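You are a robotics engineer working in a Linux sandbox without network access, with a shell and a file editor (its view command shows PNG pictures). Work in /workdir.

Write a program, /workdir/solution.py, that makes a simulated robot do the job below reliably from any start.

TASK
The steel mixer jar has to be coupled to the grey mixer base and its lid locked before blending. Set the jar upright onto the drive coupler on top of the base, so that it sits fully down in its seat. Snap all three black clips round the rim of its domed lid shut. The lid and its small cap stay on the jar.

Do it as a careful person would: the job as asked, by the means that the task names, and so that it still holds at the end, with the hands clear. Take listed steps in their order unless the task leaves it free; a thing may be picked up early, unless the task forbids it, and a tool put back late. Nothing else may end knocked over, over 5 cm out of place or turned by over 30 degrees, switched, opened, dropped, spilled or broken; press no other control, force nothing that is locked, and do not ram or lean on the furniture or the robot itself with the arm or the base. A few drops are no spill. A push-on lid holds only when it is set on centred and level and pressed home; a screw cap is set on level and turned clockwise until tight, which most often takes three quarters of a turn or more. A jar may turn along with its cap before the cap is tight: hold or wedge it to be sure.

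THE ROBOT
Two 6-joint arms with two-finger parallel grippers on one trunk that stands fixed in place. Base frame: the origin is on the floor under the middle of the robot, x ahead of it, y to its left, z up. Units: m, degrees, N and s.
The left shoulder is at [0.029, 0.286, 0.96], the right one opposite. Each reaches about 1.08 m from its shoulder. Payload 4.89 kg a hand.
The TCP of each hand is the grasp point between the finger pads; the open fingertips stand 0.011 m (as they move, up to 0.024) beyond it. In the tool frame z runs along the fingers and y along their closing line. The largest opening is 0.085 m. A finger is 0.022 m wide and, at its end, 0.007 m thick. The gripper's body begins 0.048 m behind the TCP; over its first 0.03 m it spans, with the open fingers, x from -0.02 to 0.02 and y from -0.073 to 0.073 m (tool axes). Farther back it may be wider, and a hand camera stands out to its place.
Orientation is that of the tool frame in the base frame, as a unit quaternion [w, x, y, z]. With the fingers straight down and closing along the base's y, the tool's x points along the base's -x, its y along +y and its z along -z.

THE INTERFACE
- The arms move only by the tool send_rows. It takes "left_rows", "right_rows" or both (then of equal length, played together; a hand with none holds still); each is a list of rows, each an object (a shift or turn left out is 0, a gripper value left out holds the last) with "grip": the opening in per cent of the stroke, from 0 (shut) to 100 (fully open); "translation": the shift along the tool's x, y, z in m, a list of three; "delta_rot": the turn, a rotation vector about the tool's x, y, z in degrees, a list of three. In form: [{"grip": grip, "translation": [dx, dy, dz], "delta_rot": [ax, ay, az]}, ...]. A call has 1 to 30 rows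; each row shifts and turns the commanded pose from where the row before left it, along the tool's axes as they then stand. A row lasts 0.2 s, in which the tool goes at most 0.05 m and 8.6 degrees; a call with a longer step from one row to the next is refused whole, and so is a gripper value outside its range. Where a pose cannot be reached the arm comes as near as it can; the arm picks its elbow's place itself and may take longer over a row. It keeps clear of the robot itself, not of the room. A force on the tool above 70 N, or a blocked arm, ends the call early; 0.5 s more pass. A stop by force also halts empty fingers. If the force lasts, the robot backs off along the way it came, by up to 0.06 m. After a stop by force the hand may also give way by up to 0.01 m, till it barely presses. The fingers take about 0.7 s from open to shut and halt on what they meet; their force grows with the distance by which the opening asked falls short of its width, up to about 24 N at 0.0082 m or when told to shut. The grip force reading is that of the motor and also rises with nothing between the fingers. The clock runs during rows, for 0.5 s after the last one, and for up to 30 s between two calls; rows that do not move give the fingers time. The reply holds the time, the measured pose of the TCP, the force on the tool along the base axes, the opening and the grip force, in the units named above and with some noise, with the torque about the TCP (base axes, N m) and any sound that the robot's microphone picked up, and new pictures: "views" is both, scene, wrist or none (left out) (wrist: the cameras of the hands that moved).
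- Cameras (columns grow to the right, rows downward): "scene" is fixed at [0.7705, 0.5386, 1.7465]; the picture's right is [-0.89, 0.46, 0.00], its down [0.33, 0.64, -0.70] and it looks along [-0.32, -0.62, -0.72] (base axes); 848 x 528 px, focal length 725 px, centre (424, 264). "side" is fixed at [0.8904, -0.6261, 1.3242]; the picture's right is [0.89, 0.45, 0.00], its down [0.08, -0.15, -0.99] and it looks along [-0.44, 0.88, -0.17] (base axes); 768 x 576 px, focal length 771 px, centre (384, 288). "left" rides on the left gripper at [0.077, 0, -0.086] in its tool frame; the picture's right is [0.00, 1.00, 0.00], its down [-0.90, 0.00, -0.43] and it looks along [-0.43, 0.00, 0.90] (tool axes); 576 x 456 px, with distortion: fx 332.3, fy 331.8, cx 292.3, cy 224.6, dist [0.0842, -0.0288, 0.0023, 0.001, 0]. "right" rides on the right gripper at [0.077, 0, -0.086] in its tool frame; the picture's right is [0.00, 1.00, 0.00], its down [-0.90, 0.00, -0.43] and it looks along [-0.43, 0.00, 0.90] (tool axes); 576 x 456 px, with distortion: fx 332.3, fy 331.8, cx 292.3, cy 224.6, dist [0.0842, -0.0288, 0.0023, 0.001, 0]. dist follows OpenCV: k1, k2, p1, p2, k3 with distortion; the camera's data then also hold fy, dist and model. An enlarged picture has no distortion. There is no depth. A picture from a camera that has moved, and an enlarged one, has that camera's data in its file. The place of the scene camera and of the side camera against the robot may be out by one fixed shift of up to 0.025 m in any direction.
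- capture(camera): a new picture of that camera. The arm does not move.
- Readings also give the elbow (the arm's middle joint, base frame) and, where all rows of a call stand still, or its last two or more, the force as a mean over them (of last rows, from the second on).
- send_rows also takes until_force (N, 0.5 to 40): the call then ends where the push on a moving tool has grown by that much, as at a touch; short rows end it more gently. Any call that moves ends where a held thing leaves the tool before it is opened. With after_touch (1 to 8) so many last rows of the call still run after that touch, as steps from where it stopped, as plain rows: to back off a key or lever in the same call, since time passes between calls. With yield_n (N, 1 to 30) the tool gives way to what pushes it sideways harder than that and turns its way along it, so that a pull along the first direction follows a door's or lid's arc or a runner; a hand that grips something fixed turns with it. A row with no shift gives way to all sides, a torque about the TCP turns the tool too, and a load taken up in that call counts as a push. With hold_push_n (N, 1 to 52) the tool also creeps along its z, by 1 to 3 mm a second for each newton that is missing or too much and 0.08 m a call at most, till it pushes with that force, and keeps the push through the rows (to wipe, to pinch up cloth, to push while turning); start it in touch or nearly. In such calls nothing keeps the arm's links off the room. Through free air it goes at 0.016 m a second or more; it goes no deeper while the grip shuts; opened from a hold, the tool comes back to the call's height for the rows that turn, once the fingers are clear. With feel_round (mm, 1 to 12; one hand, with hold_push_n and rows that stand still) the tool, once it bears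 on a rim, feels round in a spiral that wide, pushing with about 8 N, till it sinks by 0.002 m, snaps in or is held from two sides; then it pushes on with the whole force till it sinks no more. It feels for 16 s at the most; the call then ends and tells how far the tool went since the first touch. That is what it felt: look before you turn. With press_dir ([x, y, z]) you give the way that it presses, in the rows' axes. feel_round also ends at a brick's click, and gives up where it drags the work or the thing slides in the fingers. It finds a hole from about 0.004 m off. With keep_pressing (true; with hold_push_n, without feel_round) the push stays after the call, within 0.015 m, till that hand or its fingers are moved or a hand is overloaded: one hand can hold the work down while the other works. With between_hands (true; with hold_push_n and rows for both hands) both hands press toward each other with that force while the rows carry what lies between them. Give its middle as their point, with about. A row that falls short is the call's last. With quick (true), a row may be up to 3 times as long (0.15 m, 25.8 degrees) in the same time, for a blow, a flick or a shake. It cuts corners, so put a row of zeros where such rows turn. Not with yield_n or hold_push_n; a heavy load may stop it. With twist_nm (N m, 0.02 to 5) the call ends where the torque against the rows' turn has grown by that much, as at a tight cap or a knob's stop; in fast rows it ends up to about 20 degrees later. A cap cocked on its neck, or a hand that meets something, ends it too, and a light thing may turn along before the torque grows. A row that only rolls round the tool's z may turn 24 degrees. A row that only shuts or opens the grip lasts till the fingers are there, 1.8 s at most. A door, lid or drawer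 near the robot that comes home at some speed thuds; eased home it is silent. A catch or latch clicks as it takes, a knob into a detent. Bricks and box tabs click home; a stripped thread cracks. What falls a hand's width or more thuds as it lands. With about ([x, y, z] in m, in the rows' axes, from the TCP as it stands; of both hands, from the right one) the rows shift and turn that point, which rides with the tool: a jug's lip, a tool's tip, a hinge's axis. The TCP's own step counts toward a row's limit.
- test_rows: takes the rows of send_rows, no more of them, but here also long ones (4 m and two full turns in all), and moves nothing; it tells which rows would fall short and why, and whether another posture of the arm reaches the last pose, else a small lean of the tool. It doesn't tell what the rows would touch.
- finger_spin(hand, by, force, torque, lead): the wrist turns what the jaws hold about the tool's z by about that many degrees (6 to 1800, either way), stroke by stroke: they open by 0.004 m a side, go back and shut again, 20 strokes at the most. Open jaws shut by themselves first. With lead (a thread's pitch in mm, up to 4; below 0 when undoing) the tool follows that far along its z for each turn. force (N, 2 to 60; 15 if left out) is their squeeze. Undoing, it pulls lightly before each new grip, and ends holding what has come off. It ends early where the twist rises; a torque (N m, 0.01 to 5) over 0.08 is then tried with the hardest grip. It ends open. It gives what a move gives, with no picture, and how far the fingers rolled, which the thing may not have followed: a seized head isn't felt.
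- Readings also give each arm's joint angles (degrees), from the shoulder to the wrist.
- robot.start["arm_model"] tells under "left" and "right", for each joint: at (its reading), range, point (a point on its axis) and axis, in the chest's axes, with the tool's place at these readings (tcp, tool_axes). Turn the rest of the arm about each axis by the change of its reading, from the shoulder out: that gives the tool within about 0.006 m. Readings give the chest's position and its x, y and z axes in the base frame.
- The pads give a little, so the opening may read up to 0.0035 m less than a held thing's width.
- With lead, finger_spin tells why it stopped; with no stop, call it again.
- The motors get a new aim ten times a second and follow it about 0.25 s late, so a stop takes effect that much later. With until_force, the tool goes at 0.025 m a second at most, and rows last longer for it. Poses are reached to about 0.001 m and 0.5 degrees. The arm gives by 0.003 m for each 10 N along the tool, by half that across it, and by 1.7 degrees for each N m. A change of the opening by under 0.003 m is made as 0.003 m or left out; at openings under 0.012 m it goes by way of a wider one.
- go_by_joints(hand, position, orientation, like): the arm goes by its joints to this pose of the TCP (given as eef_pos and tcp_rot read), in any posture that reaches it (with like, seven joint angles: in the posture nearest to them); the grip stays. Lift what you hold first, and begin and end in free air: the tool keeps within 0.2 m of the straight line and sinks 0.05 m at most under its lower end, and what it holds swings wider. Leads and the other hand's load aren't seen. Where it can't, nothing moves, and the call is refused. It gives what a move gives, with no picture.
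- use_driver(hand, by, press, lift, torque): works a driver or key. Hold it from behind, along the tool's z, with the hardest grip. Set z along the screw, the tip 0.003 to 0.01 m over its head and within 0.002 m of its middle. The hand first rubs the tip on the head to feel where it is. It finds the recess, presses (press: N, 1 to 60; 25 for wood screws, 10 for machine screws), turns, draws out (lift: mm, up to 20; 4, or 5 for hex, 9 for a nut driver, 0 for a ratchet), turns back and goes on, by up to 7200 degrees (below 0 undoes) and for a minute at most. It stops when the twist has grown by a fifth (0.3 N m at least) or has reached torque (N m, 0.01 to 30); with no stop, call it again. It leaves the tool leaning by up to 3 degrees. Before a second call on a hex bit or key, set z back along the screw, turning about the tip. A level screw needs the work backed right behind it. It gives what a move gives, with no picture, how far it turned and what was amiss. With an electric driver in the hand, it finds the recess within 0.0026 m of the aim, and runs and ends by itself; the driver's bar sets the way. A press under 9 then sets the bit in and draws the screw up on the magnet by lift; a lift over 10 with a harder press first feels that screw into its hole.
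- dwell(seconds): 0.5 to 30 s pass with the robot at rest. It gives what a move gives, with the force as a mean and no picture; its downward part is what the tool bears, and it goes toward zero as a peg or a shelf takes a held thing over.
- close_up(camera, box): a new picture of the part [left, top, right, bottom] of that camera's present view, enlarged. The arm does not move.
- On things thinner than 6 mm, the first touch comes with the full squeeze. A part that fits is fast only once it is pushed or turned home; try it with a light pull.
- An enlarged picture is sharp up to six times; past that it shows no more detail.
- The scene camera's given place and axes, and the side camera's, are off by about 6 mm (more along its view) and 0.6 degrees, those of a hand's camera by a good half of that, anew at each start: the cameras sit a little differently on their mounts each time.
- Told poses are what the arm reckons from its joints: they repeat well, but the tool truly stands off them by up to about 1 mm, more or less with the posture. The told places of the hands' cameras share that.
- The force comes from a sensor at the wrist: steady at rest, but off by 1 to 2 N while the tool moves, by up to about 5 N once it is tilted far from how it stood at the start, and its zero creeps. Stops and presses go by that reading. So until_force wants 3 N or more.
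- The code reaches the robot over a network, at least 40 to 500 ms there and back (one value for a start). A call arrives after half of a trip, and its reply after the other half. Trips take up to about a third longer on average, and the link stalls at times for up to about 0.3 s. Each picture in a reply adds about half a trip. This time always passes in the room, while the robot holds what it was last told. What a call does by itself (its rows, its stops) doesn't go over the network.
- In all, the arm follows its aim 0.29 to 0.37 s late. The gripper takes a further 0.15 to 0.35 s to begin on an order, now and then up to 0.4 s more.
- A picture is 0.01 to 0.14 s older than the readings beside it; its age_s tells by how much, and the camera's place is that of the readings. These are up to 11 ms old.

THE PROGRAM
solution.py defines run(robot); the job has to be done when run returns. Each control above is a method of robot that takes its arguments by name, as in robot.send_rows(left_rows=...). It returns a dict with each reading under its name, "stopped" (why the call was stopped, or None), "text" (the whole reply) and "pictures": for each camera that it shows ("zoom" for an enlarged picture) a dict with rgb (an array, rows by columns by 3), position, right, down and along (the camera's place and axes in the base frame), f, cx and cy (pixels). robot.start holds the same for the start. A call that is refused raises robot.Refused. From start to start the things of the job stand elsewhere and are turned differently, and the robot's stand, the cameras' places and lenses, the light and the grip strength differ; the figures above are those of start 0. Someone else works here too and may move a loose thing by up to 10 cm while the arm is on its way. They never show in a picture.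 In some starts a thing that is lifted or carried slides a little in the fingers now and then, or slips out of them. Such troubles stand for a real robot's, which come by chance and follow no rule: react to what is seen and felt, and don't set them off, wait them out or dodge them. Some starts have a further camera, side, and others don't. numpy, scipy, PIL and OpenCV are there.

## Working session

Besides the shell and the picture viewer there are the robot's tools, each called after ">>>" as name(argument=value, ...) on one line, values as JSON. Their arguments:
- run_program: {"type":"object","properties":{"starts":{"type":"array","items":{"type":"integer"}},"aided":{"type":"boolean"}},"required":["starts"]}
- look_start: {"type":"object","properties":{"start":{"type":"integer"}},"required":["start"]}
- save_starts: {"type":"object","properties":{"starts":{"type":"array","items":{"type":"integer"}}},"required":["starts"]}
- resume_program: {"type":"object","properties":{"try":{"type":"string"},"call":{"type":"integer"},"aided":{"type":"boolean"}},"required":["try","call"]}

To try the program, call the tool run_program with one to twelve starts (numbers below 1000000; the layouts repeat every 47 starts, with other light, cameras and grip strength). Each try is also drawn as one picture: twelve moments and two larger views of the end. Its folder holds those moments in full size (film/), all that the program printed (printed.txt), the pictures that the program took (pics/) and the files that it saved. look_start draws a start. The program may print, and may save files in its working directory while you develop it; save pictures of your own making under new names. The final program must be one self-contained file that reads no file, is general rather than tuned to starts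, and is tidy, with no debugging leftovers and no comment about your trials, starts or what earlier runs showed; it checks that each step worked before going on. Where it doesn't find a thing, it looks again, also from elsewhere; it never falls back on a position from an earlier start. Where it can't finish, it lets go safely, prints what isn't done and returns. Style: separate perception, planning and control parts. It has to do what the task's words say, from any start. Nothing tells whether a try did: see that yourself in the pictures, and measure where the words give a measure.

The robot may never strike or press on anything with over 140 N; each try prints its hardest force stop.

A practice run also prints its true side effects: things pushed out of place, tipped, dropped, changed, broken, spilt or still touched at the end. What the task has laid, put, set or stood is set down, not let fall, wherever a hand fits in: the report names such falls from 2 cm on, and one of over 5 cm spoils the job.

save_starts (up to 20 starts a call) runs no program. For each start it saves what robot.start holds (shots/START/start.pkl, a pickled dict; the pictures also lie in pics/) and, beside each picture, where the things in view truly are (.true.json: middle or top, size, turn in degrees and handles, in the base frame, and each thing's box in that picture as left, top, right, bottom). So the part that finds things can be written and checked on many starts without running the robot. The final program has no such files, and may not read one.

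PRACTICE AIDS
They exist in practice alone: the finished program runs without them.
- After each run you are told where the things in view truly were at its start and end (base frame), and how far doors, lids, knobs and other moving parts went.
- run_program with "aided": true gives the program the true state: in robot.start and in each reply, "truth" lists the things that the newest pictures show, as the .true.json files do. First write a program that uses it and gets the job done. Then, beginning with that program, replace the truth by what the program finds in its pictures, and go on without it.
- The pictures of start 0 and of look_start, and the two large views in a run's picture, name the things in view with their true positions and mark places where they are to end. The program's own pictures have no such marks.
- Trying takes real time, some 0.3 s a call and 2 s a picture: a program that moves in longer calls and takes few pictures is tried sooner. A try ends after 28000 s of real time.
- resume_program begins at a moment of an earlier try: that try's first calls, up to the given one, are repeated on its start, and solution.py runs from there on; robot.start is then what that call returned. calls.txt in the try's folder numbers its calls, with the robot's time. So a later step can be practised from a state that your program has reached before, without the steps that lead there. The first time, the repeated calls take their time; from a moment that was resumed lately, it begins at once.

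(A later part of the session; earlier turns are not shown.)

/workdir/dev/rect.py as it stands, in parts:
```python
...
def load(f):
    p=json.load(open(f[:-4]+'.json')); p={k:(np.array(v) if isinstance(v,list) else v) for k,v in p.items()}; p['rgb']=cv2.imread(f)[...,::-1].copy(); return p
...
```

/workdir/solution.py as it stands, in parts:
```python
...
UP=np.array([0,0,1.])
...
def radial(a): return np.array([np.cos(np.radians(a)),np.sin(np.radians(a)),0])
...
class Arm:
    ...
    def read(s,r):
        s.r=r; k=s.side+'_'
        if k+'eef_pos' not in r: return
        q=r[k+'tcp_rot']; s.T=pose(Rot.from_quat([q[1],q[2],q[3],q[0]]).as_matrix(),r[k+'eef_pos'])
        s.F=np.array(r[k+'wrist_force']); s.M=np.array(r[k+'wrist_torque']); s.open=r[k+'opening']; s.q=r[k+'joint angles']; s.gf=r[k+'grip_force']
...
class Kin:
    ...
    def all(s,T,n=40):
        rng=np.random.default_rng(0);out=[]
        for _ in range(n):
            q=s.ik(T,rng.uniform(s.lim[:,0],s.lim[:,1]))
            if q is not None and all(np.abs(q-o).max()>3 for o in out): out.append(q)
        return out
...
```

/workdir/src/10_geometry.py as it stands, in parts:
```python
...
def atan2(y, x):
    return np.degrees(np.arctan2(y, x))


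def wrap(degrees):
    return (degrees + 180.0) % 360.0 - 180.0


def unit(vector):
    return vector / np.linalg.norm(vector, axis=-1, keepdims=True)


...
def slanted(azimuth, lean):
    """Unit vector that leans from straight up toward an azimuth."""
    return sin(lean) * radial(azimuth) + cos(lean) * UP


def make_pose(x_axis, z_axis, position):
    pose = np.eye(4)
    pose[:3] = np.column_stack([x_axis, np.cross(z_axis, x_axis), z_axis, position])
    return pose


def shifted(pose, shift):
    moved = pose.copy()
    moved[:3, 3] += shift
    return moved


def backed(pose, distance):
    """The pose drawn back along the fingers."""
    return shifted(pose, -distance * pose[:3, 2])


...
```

```bash
cd /workdir; cat > src/00_head.py <<'E'
"""Couple the mixer jar to its base, then snap the three clips of its lid shut.

The jar is too heavy to hang level from a pinch on its handle, so both open
hands are forked under its rim and carry it between them. If the handle is in
the way of the forks, or would leave a clip out of reach, the jar is first
turned on the counter by its handle. The clips are swung shut with the closed
fingertips.

Parts: geometry helpers, shapes of the things, perception, planning, control
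and the job that ties them together.
"""

from dataclasses import dataclass, replace

import cv2
import numpy as np
from scipy.optimize import least_squares
from scipy.spatial.transform import Rotation

SIDES = ("left", "right")


class Unfinished(Exception):
    """The job cannot be carried on; the message says why."""

E
cat > src/15_shapes.py <<'E'


# ---------------------------------------------------------------------------
# Shapes of the things. Heights on the jar count from its foot, azimuths from its handle.
# ---------------------------------------------------------------------------

COUNTER_HEIGHT = 0.90       # only sets the plane in which the first, rough search looks
SEAT_HEIGHT = 0.18          # floor of the seat above the counter
SEAT_DEPTH = 0.016          # lip of the seat above its floor

WALL_RADIUS = 0.0685        # of the jar, just under its rim
RIM_RADIUS = 0.080
RIM_UNDERSIDE = 0.160
RIM_TOP = 0.176
HANDLE_GRASP = (0.101, 0.135)       # radius and height at which the handle is pinched
HANDLE_WIDTH = 0.023
CLIP_AZIMUTHS = np.array([34.5, 154.3, 276.5])
CLIP_HINGE = (0.073, 0.186)         # radius and height
CLIP_OPEN_ANGLE = 95.0


@dataclass(frozen=True)
class Jar:
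    foot: np.ndarray                # middle of its underside
    yaw: float | None = None        # azimuth of its handle, once known

    def point(self, azimuth, radius, height):
        """The point at a base-frame azimuth and a radius from the jar's axis, and a height."""
        return self.foot + np.asarray(radius)[..., None] * radial(azimuth) + np.asarray(height)[..., None] * UP
E
cat > src/30_planning.py <<'E'


# ---------------------------------------------------------------------------
# Planning
# ---------------------------------------------------------------------------

OPEN_WIDTH = 0.085
FINGER_HALF_WIDTH = 0.011
TIP_OPEN, TIP_SHUT = 0.011, 0.024   # how far the fingertips stand beyond the TCP

FORK_PITCH = 22.0           # the forks point this far below level, which keeps the wrists off their singularity
FORK_SPREAD = 170.0         # azimuth of the right fork, counted from the left one
FORK_HANDLE_GAP = 60.0      # least azimuth between a fork and the handle
FORK_WALL = np.sqrt(WALL_RADIUS ** 2 - (OPEN_WIDTH / 2) ** 2)
FORK_RIM = np.sqrt(RIM_RADIUS ** 2 - (OPEN_WIDTH / 2) ** 2)
FORK_PLAY = 0.001           # from the fingertips to the wall while the jar hangs by its rim
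FORK_DROP = 0.008           # the forks go in and out this far under the rim
FORK_CLEAR = 0.035          # from the wall to where the forks are clear of the rim
STAND_OFF = 0.15            # a hand waits this far back from what it is about to take
CARRY_HEIGHT = SEAT_DEPTH + 0.02    # of the jar's foot over the seat's floor
PINCH_OPENING = 0.055


class ArmModel:
    """Closed-form kinematics of one arm with its elbow up, and balls that cover its links."""

    LOW = np.array([-150.0, -85.0, 14.0, -60.0, 14.0, -168.0])
    HIGH = np.array([150.0, 105.0, 152.0, 215.0, 165.0, 168.0])

    def __init__(self, start, side):
        model = start["arm_model"][side]
        points, axes = np.array(model["point"]), np.array(model["axis"])
        self.mirror = np.array([1.0, np.sign(points[0, 1]), 1.0])
        self.base = points[0] + start["chest position"]
        self.upper = np.linalg.norm(np.cross(points[3] - points[0], axes[1]))
        self.fore = np.linalg.norm(np.cross(points[4] - points[3], axes[1]))
        self.offset = abs((points[5] - points[0]) @ axes[1])
        self.wrist = abs((points[6] - points[5]) @ axes[5])
        self.hand = abs((model["tcp"] - points[5]) @ axes[6])

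    def joints(self, pose):
        """Joint angles for a pose; one beyond reach gives a straight elbow, which is out of range."""
        x_axis, z_axis = pose[:3, 0] * self.mirror, pose[:3, 2] * self.mirror
        centre = (pose[:3, 3] - self.base) * self.mirror - self.hand * z_axis
        reach = np.sqrt(max(centre[:2] @ centre[:2] - self.offset ** 2, 1e-6))
        heading = atan2(centre[1], centre[0]) + atan2(self.offset, reach)
        ahead, inward = radial(heading), radial(heading - 90.0)
        pitch = atan2(-z_axis @ ahead, -z_axis[2])
        link = slanted(heading, pitch + 90.0)
        out, up = reach - self.wrist * cos(pitch), centre[2] + self.wrist * sin(pitch)
        bend = (out ** 2 + up ** 2 - self.upper ** 2 - self.fore ** 2) / (2 * self.upper * self.fore)
        elbow = np.degrees(np.arccos(np.clip(bend, -1, 1)))
        shoulder = atan2(out, up) - atan2(self.fore * sin(elbow), self.upper + self.fore * cos(elbow))
        swing = np.degrees(np.arccos(np.clip(z_axis @ inward, -1, 1)))
        roll = atan2(np.cross(link, x_axis) @ z_axis, -link @ x_axis)
        return np.array([-heading, shoulder, elbow, shoulder + elbow - pitch, swing, roll])

    def margin(self, joints):
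        """Degrees left to the nearest end of a joint's working range."""
        return min((joints - self.LOW).min(), (self.HIGH - joints).min())

    def forward(self, joints):
        """The TCP's pose, and the corners of the arm from its shoulder to the middle of its wrist."""
        heading, pitch = -joints[0], joints[1] + joints[2] - joints[3]
        inward, link = radial(heading - 90.0), slanted(heading, pitch + 90.0)
        aside = self.offset * inward
        elbow = self.upper * slanted(heading, joints[1])
        wrist = elbow + self.fore * slanted(heading, joints[1] + joints[2])
        corners = np.array([aside, elbow + aside, elbow, wrist, wrist + aside, wrist + aside + self.wrist * link])
        z_axis = cos(joints[4]) * inward - sin(joints[4]) * slanted(heading, pitch)
        x_axis = sin(joints[5]) * np.cross(z_axis, link) - cos(joints[5]) * link
        corners, x_axis, z_axis = self.base + corners * self.mirror, x_axis * self.mirror, z_axis * self.mirror
        return make_pose(x_axis, z_axis, corners[-1] + self.hand * z_axis), corners

    def balls(self, joints, opening):
        """Balls (x, y, z, radius) over the upper arm and forearm, the wrist, the hand and the finger pads."""
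        pose, corners = self.forward(joints)

        def chain(index, count, radius):
            return np.column_stack([np.linspace(corners[index], corners[index + 1], count), np.full(count, radius)])

        gap = opening / 2
        tip = TIP_SHUT - (TIP_SHUT - TIP_OPEN) * (opening / OPEN_WIDTH) ** 2
        hand = [[0, 0, -0.065, 0.028], [0, 0, -0.12, 0.046], [0, 0, -0.16, 0.042], [0, 0, -0.2, 0.046],
                [0, 0, -0.26, 0.055], [0.082, 0, -0.098, 0.027], [-0.042, 0, -0.1, 0.03]]
        pads = []
        for sign in (1, -1):
            hand += [[0, sign * (gap + 0.018), tip - 0.048, 0.018], [0, sign * 0.025, -0.08, 0.025],
                     [0, sign * (0.04 + 0.55 * gap), -0.043 - 0.3 * gap, 0.016],
                     [0, sign * (0.055 + 0.25 * gap), -0.063 - 0.4 * gap, 0.014]]
            pads += [[0, sign * (gap + 0.005), tip - depth, 0.014] for depth in (0.01, 0.028)]
        hand, pads = np.array(hand), np.array(pads)
        for part in (hand, pads):
            part[:, :3] = part[:, :3] @ pose[:3, :3].T + pose[:3, 3]
        return {"arm": np.vstack([chain(0, 8, 0.062), chain(1, 2, 0.065), chain(2, 8, 0.048)]),
                "wrist": np.vstack([chain(3, 3, 0.055), chain(4, 2, 0.055)]), "hand": hand, "pads": pads}


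def gap_between(balls, others):
    distance = np.linalg.norm(balls[:, None, :3] - others[None, :, :3], axis=-1)
    return (distance - balls[:, None, 3] - others[None, :, 3]).min()


def gap_to_posts(balls, posts):
    """Least distance from balls to upright posts (x, y, height of the top, radius)."""
    posts = np.array(posts)
    aside = np.linalg.norm(balls[:, None, :2] - posts[None, :, :2], axis=-1) - posts[None, :, 3]
    above = balls[:, None, 2] - posts[None, :, 2]
    distance = np.hypot(np.maximum(aside, 0), np.maximum(above, 0)) + np.minimum(np.maximum(aside, above), 0)
    return (distance - balls[:, None, 3]).min()


def jar_posts(jar, handle=True, clips=(0, 1, 2)):
    """Posts that cover the jar; with its yaw unknown they cover the handle and clips all round."""
    posts = [[*(jar.foot + height * UP), radius]
             for radius, height in ((0.081, 0.18), (0.068, 0.208), (0.056, 0.228), (0.042, 0.242), (0.028, 0.28))]
    if jar.yaw is None:
        return posts + [[*(jar.foot + 0.205 * UP), 0.115]]
    posts += [[*jar.point(jar.yaw + CLIP_AZIMUTHS[i], 0.088, 0.203), 0.014] for i in clips]
    return posts + ([[*jar.point(jar.yaw, 0.098, 0.163), 0.017]] if handle else [])


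def base_posts(seat):
    return [[*(seat + height * UP), radius] for radius, height in ((0.08, SEAT_DEPTH), (0.1, -0.03), (0.13, -0.08))]


def fork_poses(foot, azimuth, gap=FORK_PLAY, drop=0.0):
    """Both open hands with their upper edges under the rim of a jar that stands or hangs at foot."""
    height = RIM_UNDERSIDE - (FORK_RIM - FORK_WALL - FORK_PLAY) * np.tan(np.radians(FORK_PITCH)) - drop
    poses = {}
    for side, angle in zip(SIDES, (azimuth, azimuth + FORK_SPREAD)):
        x_axis, z_axis = slanted(angle, -FORK_PITCH), -slanted(angle, 90.0 - FORK_PITCH)
        corner = foot + (FORK_WALL + gap) * radial(angle) + height * UP
        poses[side] = make_pose(x_axis, z_axis, corner - FINGER_HALF_WIDTH * x_axis - TIP_OPEN * z_axis)
    return poses


def fork_stand_off(foot, azimuth, distance):
    return {side: backed(pose, distance) for side, pose in fork_poses(foot, azimuth, FORK_CLEAR, FORK_DROP).items()}


def pinch_pose(jar, turn, lean, camera_sign):
    """The hand on the handle, leaning out from the jar, once the jar is turned by so much."""
    azimuth = jar.yaw + turn
    return make_pose(camera_sign * slanted(azimuth, lean + 90.0), -slanted(azimuth, lean),
                     jar.point(azimuth, *HANDLE_GRASP))


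def clip_stroke(jar, azimuth, aside, lean, camera_sign, depth=0.0):
    """Poses in which the edge of the shut fingertips rides a clip's back from open to shut, and leaves it."""
    push = -slanted(azimuth, 75.0)
    z_axis = -slanted(azimuth + aside, lean)
    leading = unit(push - (push @ z_axis) * z_axis)
    arc = [0.022 * np.array([cos(angle), sin(angle)]) for angle in np.arange(45.0, -46.0, -15.0)]
    track = [(0.045, 0.055), (0.018, 0.026), *arc, (0.0125 - depth, -0.018), (0.03, -0.012), (0.055, 0.015)]
    return [make_pose(camera_sign * leading, z_axis,
                      jar.point(azimuth, CLIP_HINGE[0] + out, CLIP_HINGE[1] + up)
                      - FINGER_HALF_WIDTH * leading - TIP_SHUT * z_axis) for out, up in track]


@dataclass(frozen=True)
class Carry:
    """Azimuths of the left fork where the jar is taken up and where it is set down."""
    take: float
    put: float


class Planner:
    """Finds reachable, clear poses and paths from what is known of the jar and the seat."""

    MAST = [[-0.08, 0.0, 1.7, 0.05]]
    HEAD = np.array([[-0.02, 0.0, 1.57, 0.11]])

    def __init__(self, start, mounts):
        self.arms = {side: ArmModel(start, side) for side in SIDES}
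        self.mounts = mounts
        self.jar = None
        self.seat = None

    def park(self, side):
        base = self.arms[side].base
        return make_pose(-radial(0.0), -UP, base + [0.28, 0.12 * np.sign(base[1]), 0.46])

    def posts(self, **parts):
        return ((jar_posts(self.jar, **parts) if self.jar else [])
                + (base_posts(self.seat) if self.seat is not None else []))

    def clearance(self, side, joints, opening, posts, others=None, pads=True):
        """Least distance from the arm to the posts, to the other arm's balls and to the robot itself."""
        parts = self.arms[side].balls(joints, opening)
        balls = np.vstack([part for name, part in parts.items() if pads or name != "pads"])
        gaps = [gap_to_posts(balls, posts + self.MAST), gap_between(balls, self.HEAD),
                gap_between(parts["hand"], parts["arm"]), gap_between(parts["wrist"], parts["arm"][:7])]
        return min(gaps + ([] if others is None else [gap_between(balls, others)]))

    def feasible(self, side, poses, opening, posts, room, pads=True):
        """Whether the arm can pass through the poses without a joint running out, keeping that much room."""
        arm = self.arms[side]
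        path = []
        for pose in poses:
            path.append(arm.joints(pose))
            if arm.margin(path[-1]) < 0 or len(path) > 1 and np.abs(path[-1] - path[-2]).max() > 90:
                return False
        return all(self.clearance(side, joints, opening, posts, pads=pads) > room for joints in path)

    def transit(self, side, poses, openings, goal):
        """Poses of a free move to the goal, even in the joints, by way of higher places where need be."""
        arm, other = self.arms[side], SIDES[1 - SIDES.index(side)]
        others = np.vstack(list(self.arms[other].balls(self.arms[other].joints(poses[other]), openings[other]).values()))
        posts = self.posts()
        first, last, park = arm.joints(poses[side]), arm.joints(goal), arm.joints(self.park(side))

        def room(joints):
            return self.clearance(side, joints, openings[side], posts, others)

        def lowest(joints):
            return arm.forward(joints)[0][2, 3]

        def ways_out(pose, joints):
            options = [arm.joints(shifted(backed(pose, 0.05), rise * UP)) for rise in (0.05, 0.15)]
            options += [joints + share * np.append(park[:5] - joints[:5], 0.0) for share in (0.3, 0.6, 1.0)]
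            return [[]] + [[option] for option in options if arm.margin(option) > 0]

        def sampled(corners):
            legs = [np.linspace(a, b, int(np.abs(b - a).max() / 2.0) + 2)[1:] for a, b in zip(corners, corners[1:])]
            return np.vstack(legs)

        least = min(0.04, room(first) - 0.005, room(last) - 0.005)
        floor = min(COUNTER_HEIGHT + 0.35, lowest(first), lowest(last)) - 0.01
        routes = [[first, *out, *back, last] for out in ways_out(poses[side], first) for back in ways_out(goal, last)]
        for route in sorted(routes, key=lambda route: np.linalg.norm(np.diff(route, axis=0), axis=1).sum()):
            path = sampled(route)
            if all(room(joints) > least and lowest(joints) > floor for joints in path):
                return [arm.forward(joints)[0] for joints in path[:-1]] + [goal]
        return None

    def viewpoint(self, side, target, distance, tilt=0.0, aside=0.0, roll=0.0):
        """A hand pose whose camera looks down on the target, tilted from the arm's own direction plus aside.

        The view is bent toward the arm as far as reach demands, and the wrist is turned as near to roll as it goes.
        """
        arm, posts = self.arms[side], self.posts()
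        toward = arm.base - target
        home = atan2(toward[1], toward[0])
        for share in np.linspace(0.0, 1.0, 9):
            away = unit((1 - share) * slanted(home + aside, tilt) + share * slanted(home, 50.0))
            options = []
            for spin in np.arange(0.0, 360.0, 15.0):
                right = unit(np.cross(radial(spin), away))
                along = -cos(5.0) * away + sin(5.0) * np.cross(-away, right)
                pose = make_pose(right, along, target + distance * away) @ np.linalg.inv(self.mounts[side])
                joints = arm.joints(pose)
                if arm.margin(joints) > 3 and abs(joints[4] - 90) < 60:
                    options.append((abs(joints[5] - roll), spin, pose))
            for _, _, pose in sorted(options):
                if self.feasible(side, [pose], OPEN_WIDTH, posts, 0.03):
                    return pose
        return None

    def press(self, jar, azimuth, posts, depth=0.0):
        """The arm and stroke for the clip at this azimuth, as nearly head-on as an arm can reach."""
        options = [(abs(aside) + abs(lean - 50.0), aside, lean)
                   for aside in np.arange(-75.0, 76.0, 15.0) for lean in (40.0, 50.0, 60.0, 70.0)]
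        for _, aside, lean in sorted(options):
            found = []
            for side, arm in self.arms.items():
                for camera_sign in (-1, 1):
                    stroke = clip_stroke(jar, azimuth, aside, lean, camera_sign, depth)
                    corners = [stroke[i] for i in (0, 1, 5, -3, -1)]
                    if self.feasible(side, corners, 0.0, posts, 0.006, pads=False):
                        found.append((min(arm.margin(arm.joints(pose)) for pose in corners), side, camera_sign, stroke))
            if found:
                _, side, _, stroke = max(found)
                return side, stroke
        return None

    def workable_yaws(self):
        """For each 5 degrees of the seated jar's yaw, whether all three clips can be reached with room to spare."""
        seated, azimuths = Jar(self.seat, 0.0), np.arange(0.0, 360.0, 5.0)
        posts = jar_posts(seated, handle=False, clips=())
        reached = np.array([self.press(seated, azimuth, posts) is not None for azimuth in azimuths])
        reached = reached & np.roll(reached, 1) & np.roll(reached, -1)
        return np.all([np.roll(reached, -round(clip / 5.0)) for clip in CLIP_AZIMUTHS], axis=0)

    def fork_azimuths(self, foot, rise, stand_off):
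        """Azimuths from which both forks reach a jar at foot, lift it and get in and out."""
        posts, found = base_posts(self.seat), []
        for azimuth in np.arange(55.0, 131.0, 2.5):
            stages = [fork_stand_off(foot, azimuth, stand_off), fork_poses(foot, azimuth, 0.0, FORK_DROP),
                      fork_poses(foot + rise * UP, azimuth)]
            if all(self.feasible(side, [stage[side] for stage in stages], OPEN_WIDTH, posts, 0.02) for side in SIDES):
                found.append(azimuth)
        return np.array(found)

    def carry(self, jar, workable):
        """How far to turn the jar first (0 if it can be taken as it stands) and the carry that follows."""
        takes = self.fork_azimuths(jar.foot, max(self.seat[2] + CARRY_HEIGHT - jar.foot[2], 0.0), STAND_OFF)
        puts = self.fork_azimuths(self.seat, CARRY_HEIGHT, 0.01)
        if not len(takes) or not len(puts):
            return None
        take, put = np.meshgrid(takes, puts)
        cost = np.abs(take - put) + 2 * np.abs(put - puts.mean()) + np.abs(take - takes.mean())

        def best(yaw):
            handle = yaw - take
            gap = np.minimum(np.abs(wrap(handle)), np.abs(wrap(handle - FORK_SPREAD)))
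            fits = (gap >= FORK_HANDLE_GAP) & workable[np.round((put + handle) / 5.0).astype(int) % len(workable)]
            fits &= np.abs(take - put) <= 25.0
            choice = np.argmin(np.where(fits, cost, np.inf))
            return Carry(take.flat[choice], put.flat[choice]) if fits.any() else None

        if best(jar.yaw):
            return 0.0, best(jar.yaw)
        for spare in (15.0, 8.0, 0.0):
            for turn in sorted(np.arange(-180.0, 180.0, 5.0), key=abs):
                if all(best(jar.yaw + turn + error) for error in (-spare, 0.0, spare)):
                    return turn, best(jar.yaw + turn)
        return None

    def swing(self, jar, turn):
        """The arm and poses that turn the jar by its handle, all the way or as far as one grasp can."""
        for part in (turn, 0.7 * turn, 0.4 * turn):
            turns = np.linspace(0.0, part, int(abs(part) / 3.0) + 2)
            posts = jar_posts(jar, handle=False)
            for lean in (25.0, 35.0, 15.0, 50.0, 60.0):
                found = []
                for side, arm in self.arms.items():
                    for camera_sign in (1, -1):
                        poses = [pinch_pose(jar, angle, lean, camera_sign) for angle in turns]
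                        path = [backed(poses[0], STAND_OFF), *poses, backed(poses[-1], STAND_OFF)]
                        if (self.feasible(side, poses[:1], PINCH_OPENING, posts, 0.002, pads=False)
                                and self.feasible(side, path, PINCH_OPENING, base_posts(self.seat), 0.02)):
                            found.append((min(arm.margin(arm.joints(pose)) for pose in path), side, camera_sign, poses))
                if found:
                    _, side, _, poses = max(found)
                    return side, poses
        return None
E
cat > dev/build.sh <<'E'
#!/bin/bash
cd /workdir; cat src/[0-9]*.py "$@" > solution.py
E
chmod +x dev/build.sh
cat > dev/plan_test.py <<'E'
import pickle,time,json,glob
exec(''.join(open(f).read() for f in sorted(glob.glob('/workdir/src/[0-3]*.py'))))
np.set_printoptions(precision=1,suppress=True,linewidth=150)
d=pickle.load(open('/workdir/shots/0/start.pkl','rb'))
M=make_pose([0,1,0],unit(np.array([-0.4316,0,0.902])),[0.077,0,-0.086])
P=Planner(d,{'left':M,'right':M})
if __name__=='__main__':
    for s in SIDES:
        T=make_pose(unit(np.array([-1,0.3,0])),-UP,[0.5,0.1,1.3]); print(np.abs(P.arms[s].forward(P.arms[s].joints(T))[0]-T).max(), P.arms[s].joints(P.park(s)))
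    for seat in ([0.8,0.2,1.08],[0.8,0.1,1.08],[0.7,0.1,1.08],[0.7,0.2,1.08]):
        P.seat=np.array(seat); t=time.time(); w=P.workable_yaws(); print(seat,'workable',(np.where(w)[0]*5).tolist(),time.time()-t)
        print('   puts',P.fork_azimuths(P.seat,CARRY_HEIGHT,0.01)[[0,-1]])
        for xy in ([seat[0]-0.34,0.2],[seat[0]-0.33,-0.25],[seat[0]-0.25,0.0],[seat[0]-0.17,seat[1]-0.1]):
            res=[]
            for yaw in range(0,360,20):
                jar=Jar(np.array([*xy,0.9]),float(yaw)); c=P.carry(jar,w)
                if c is None: res.append('X'); continue
                if c[0]==0: res.append('0'); continue
                sw=P.swing(jar,c[0]); res.append('%d%s'%(c[0],'!' if sw is None else sw[0][0]+('' if len(sw[1])==int(abs(c[0])/3)+2 else '~')))
            print('   ',np.array(xy)*100,P.fork_azimuths(jar.foot,0.216,STAND_OFF)[[0,-1]],' '.join(res))
E
time python3 dev/plan_test.py
```

```text
6.938893903907228e-17 [-49.3 -12.6  55.5  42.9  90.  -49.3]
1.5265566588595902e-16 [-49.3 -12.6  55.5  42.9  90.  -49.3]
[0.8, 0.2, 1.08] workable [5, 10, 15, 20, 25, 30, 35, 125, 130, 135, 140, 145, 150, 155, 245, 250, 255, 260, 265, 270, 275] 3.0528812408447266
   puts [ 87.5 102.5]
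    [46. 20.] [ 75.  122.5] 0 0 0 0 -35l 50l 30l 0 0 0 -35r -55r -75r -95r 75l 55l 35l 0
    [ 47. -25.] [ 62.5 112.5] 0 0 0 -25r -45r 40l 20l 0 0 0 -35l -55r -75r -95r 75r 55r 35r 0
    [55.  0.] [ 85. 125.] 0 0 0 0 -35l -55l 45l 25r 0 0 -35l -55l -75r -95r 85r~ 65r~ 45r~ 25!
    [63. 10.] [105.  127.5] 25! 0 0 0 -35! -55! -75! -95l~ -115l~ 0 -155l~ 165r~ 145r~ 125! 105! 85! 65! 45!
[0.8, 0.1, 1.08] workable [0, 5, 10, 15, 20, 25, 30, 35, 40, 45, 120, 125, 130, 135, 140, 145, 150, 155, 160, 165, 240, 245, 250, 255, 260, 265, 270, 275, 280, 285] 2.88387393951416
   puts [ 85.  107.5]
    [46. 20.] [ 75.  122.5] 0 0 0 0 -35l 50l 30l 0 0 0 -25r -45r -65r -85r 70l 50l 30l 0
    [ 47. -25.] [ 62.5 112.5] 0 0 0 -25r -45r 40l 20l 0 0 0 -25l -45r -65r -85r 70r 50r 30r 0
    [55.  0.] [ 65. 125.] 0 0 0 0 -30l 40l 20l 0 0 0 -25l -45l -65r -85r 70r~ 50r~ 30r~ 0
    [63.  0.] [105. 130.] 0 0 0 0 -25! -45! -65! -85l~ -105l~ 0 -145l~ 150r~ 130r~ 110r~ 90r~ 70! 50! 30!
[0.7, 0.1, 1.08] workable [0, 5, 10, 15, 20, 25, 30, 35, 40, 45, 50, 55, 60, 110, 115, 120, 125, 130, 135, 140, 145, 150, 155, 160, 165, 170, 175, 180, 230, 235, 240, 245, 250, 255, 260, 265, 270, 275, 280, 285, 290, 295, 300, 350, 355] 2.4043474197387695
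   puts [ 72.5 120. ]
    [36. 20.] [ 85.  107.5] 0 0 0 -30l -50l 60l 40l 20l 0 0 0 -20r -40r -60r 50l 30l 0 0
    [ 37. -25.] [ 75. 105.] 0 0 0 -30r -50r 50l 30l 0 0 0 0 -20! -40! -60r 40r 20r 0 0
    [45.  0.] [95. 95.] 0 0 -20! -40! -60l~ 70l 50r 30r 0 0 0 -30l -50l -70r 60r 40r 20r 0Traceback (most recent call last):
  File "/workdir/dev/plan_test.py", line 20, in <module>
    print('   ',np.array(xy)*100,P.fork_azimuths(jar.foot,0.216,STAND_OFF)[[0,-1]],' '.join(res))
                                 ~~~~~~~~~~~~~~~~~~~~~~~~~~~~~~~~~~~~~~~~~^^^^^^^^
IndexError: index 0 is out of bounds for axis 0 with size 0

real	0m38.725s
user	0m38.658s
sys	0m0.112s
```

```bash
cd /workdir && ls -R src dev | head -50 && cat src/00_head.py src/10_geometry.py src/15_shapes.py
```

```text
dev:
a.png
arm_try.py
b.png
build.sh
m_scene0.png
m_scene1.png
m_scene2.png
mont.py
plan_test.py
rect.py
summ.py
x1.py
x2.py
x3.py
x4.py
xlib.py

src:
00_head.py
10_geometry.py
15_shapes.py
30_planning.py
"""Couple the mixer jar to its base, then snap the three clips of its lid shut.

The jar is too heavy to hang level from a pinch on its handle, so both open
hands are forked under its rim and carry it between them. If the handle is in
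the way of the forks, or would leave a clip out of reach, the jar is first
turned on the counter by its handle. The clips are swung shut with the closed
fingertips.

Parts: geometry helpers, shapes of the things, perception, planning, control
and the job that ties them together.
"""

from dataclasses import dataclass, replace

import cv2
import numpy as np
from scipy.optimize import least_squares
from scipy.spatial.transform import Rotation

SIDES = ("left", "right")


class Unfinished(Exception):
    """The job cannot be carried on; the message says why."""


# ---------------------------------------------------------------------------
# Geometry helpers (metres and degrees; a pose is a 4 x 4 matrix in the base frame)
# ---------------------------------------------------------------------------

UP = np.array([0.0, 0.0, 1.0])


def sin(degrees):
    return np.sin(np.radians(degrees))


def cos(degrees):
    return np.cos(np.radians(degrees))


def atan2(y, x):
    return np.degrees(np.arctan2(y, x))


def wrap(degrees):
    return (degrees + 180.0) % 360.0 - 180.0


def unit(vector):
    return vector / np.linalg.norm(vector, axis=-1, keepdims=True)


def radial(azimuth):
    """Level unit vector(s) toward the given azimuth(s)."""
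    return np.stack([cos(azimuth), sin(azimuth), np.zeros_like(azimuth, dtype=float)], axis=-1)


def slanted(azimuth, lean):
    """Unit vector that leans from straight up toward an azimuth."""
    return sin(lean) * radial(azimuth) + cos(lean) * UP


def make_pose(x_axis, z_axis, position):
    pose = np.eye(4)
    pose[:3] = np.column_stack([x_axis, np.cross(z_axis, x_axis), z_axis, position])
    return pose


def shifted(pose, shift):
    moved = pose.copy()
    moved[:3, 3] += shift
    return moved


def backed(pose, distance):
    """The pose drawn back along the fingers."""
    return shifted(pose, -distance * pose[:3, 2])


def relative(first, second):
    """Shift and turn (rotation vector, degrees) from one pose to another, in the first one's axes."""
    step = np.linalg.inv(first) @ second
    return step[:3, 3], Rotation.from_matrix(step[:3, :3]).as_rotvec(degrees=True)


def blend(first, second, share):
    shift, turn = relative(first, second)
    step = np.eye(4)
    step[:3, :3] = Rotation.from_rotvec(share * turn, degrees=True).as_matrix()
    step[:3, 3] = share * shift
    return first @ step


def steps_between(first, second, step, turn=7.0):
    shift, rotation = relative(first, second)
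    return max(1, int(np.ceil(max(np.linalg.norm(shift) / step, np.linalg.norm(rotation) / turn))))


def straight(first, second, step):
    """Poses along a straight move, without the first."""
    count = steps_between(first, second, step)
    return [blend(first, second, (i + 1) / count) for i in range(count)]


# ---------------------------------------------------------------------------
# Shapes of the things. Heights on the jar count from its foot, azimuths from its handle.
# ---------------------------------------------------------------------------

COUNTER_HEIGHT = 0.90       # only sets the plane in which the first, rough search looks
SEAT_HEIGHT = 0.18          # floor of the seat above the counter
SEAT_DEPTH = 0.016          # lip of the seat above its floor

WALL_RADIUS = 0.0685        # of the jar, just under its rim
RIM_RADIUS = 0.080
RIM_UNDERSIDE = 0.160
RIM_TOP = 0.176
HANDLE_GRASP = (0.101, 0.135)       # radius and height at which the handle is pinched
HANDLE_WIDTH = 0.023
CLIP_AZIMUTHS = np.array([34.5, 154.3, 276.5])
CLIP_HINGE = (0.073, 0.186)         # radius and height
CLIP_OPEN_ANGLE = 95.0


@dataclass(frozen=True)
class Jar:
    foot: np.ndarray                # middle of its underside
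    yaw: float | None = None        # azimuth of its handle, once known

    def point(self, azimuth, radius, height):
        """The point at a base-frame azimuth and a radius from the jar's axis, and a height."""
        return self.foot + np.asarray(radius)[..., None] * radial(azimuth) + np.asarray(height)[..., None] * UP
```

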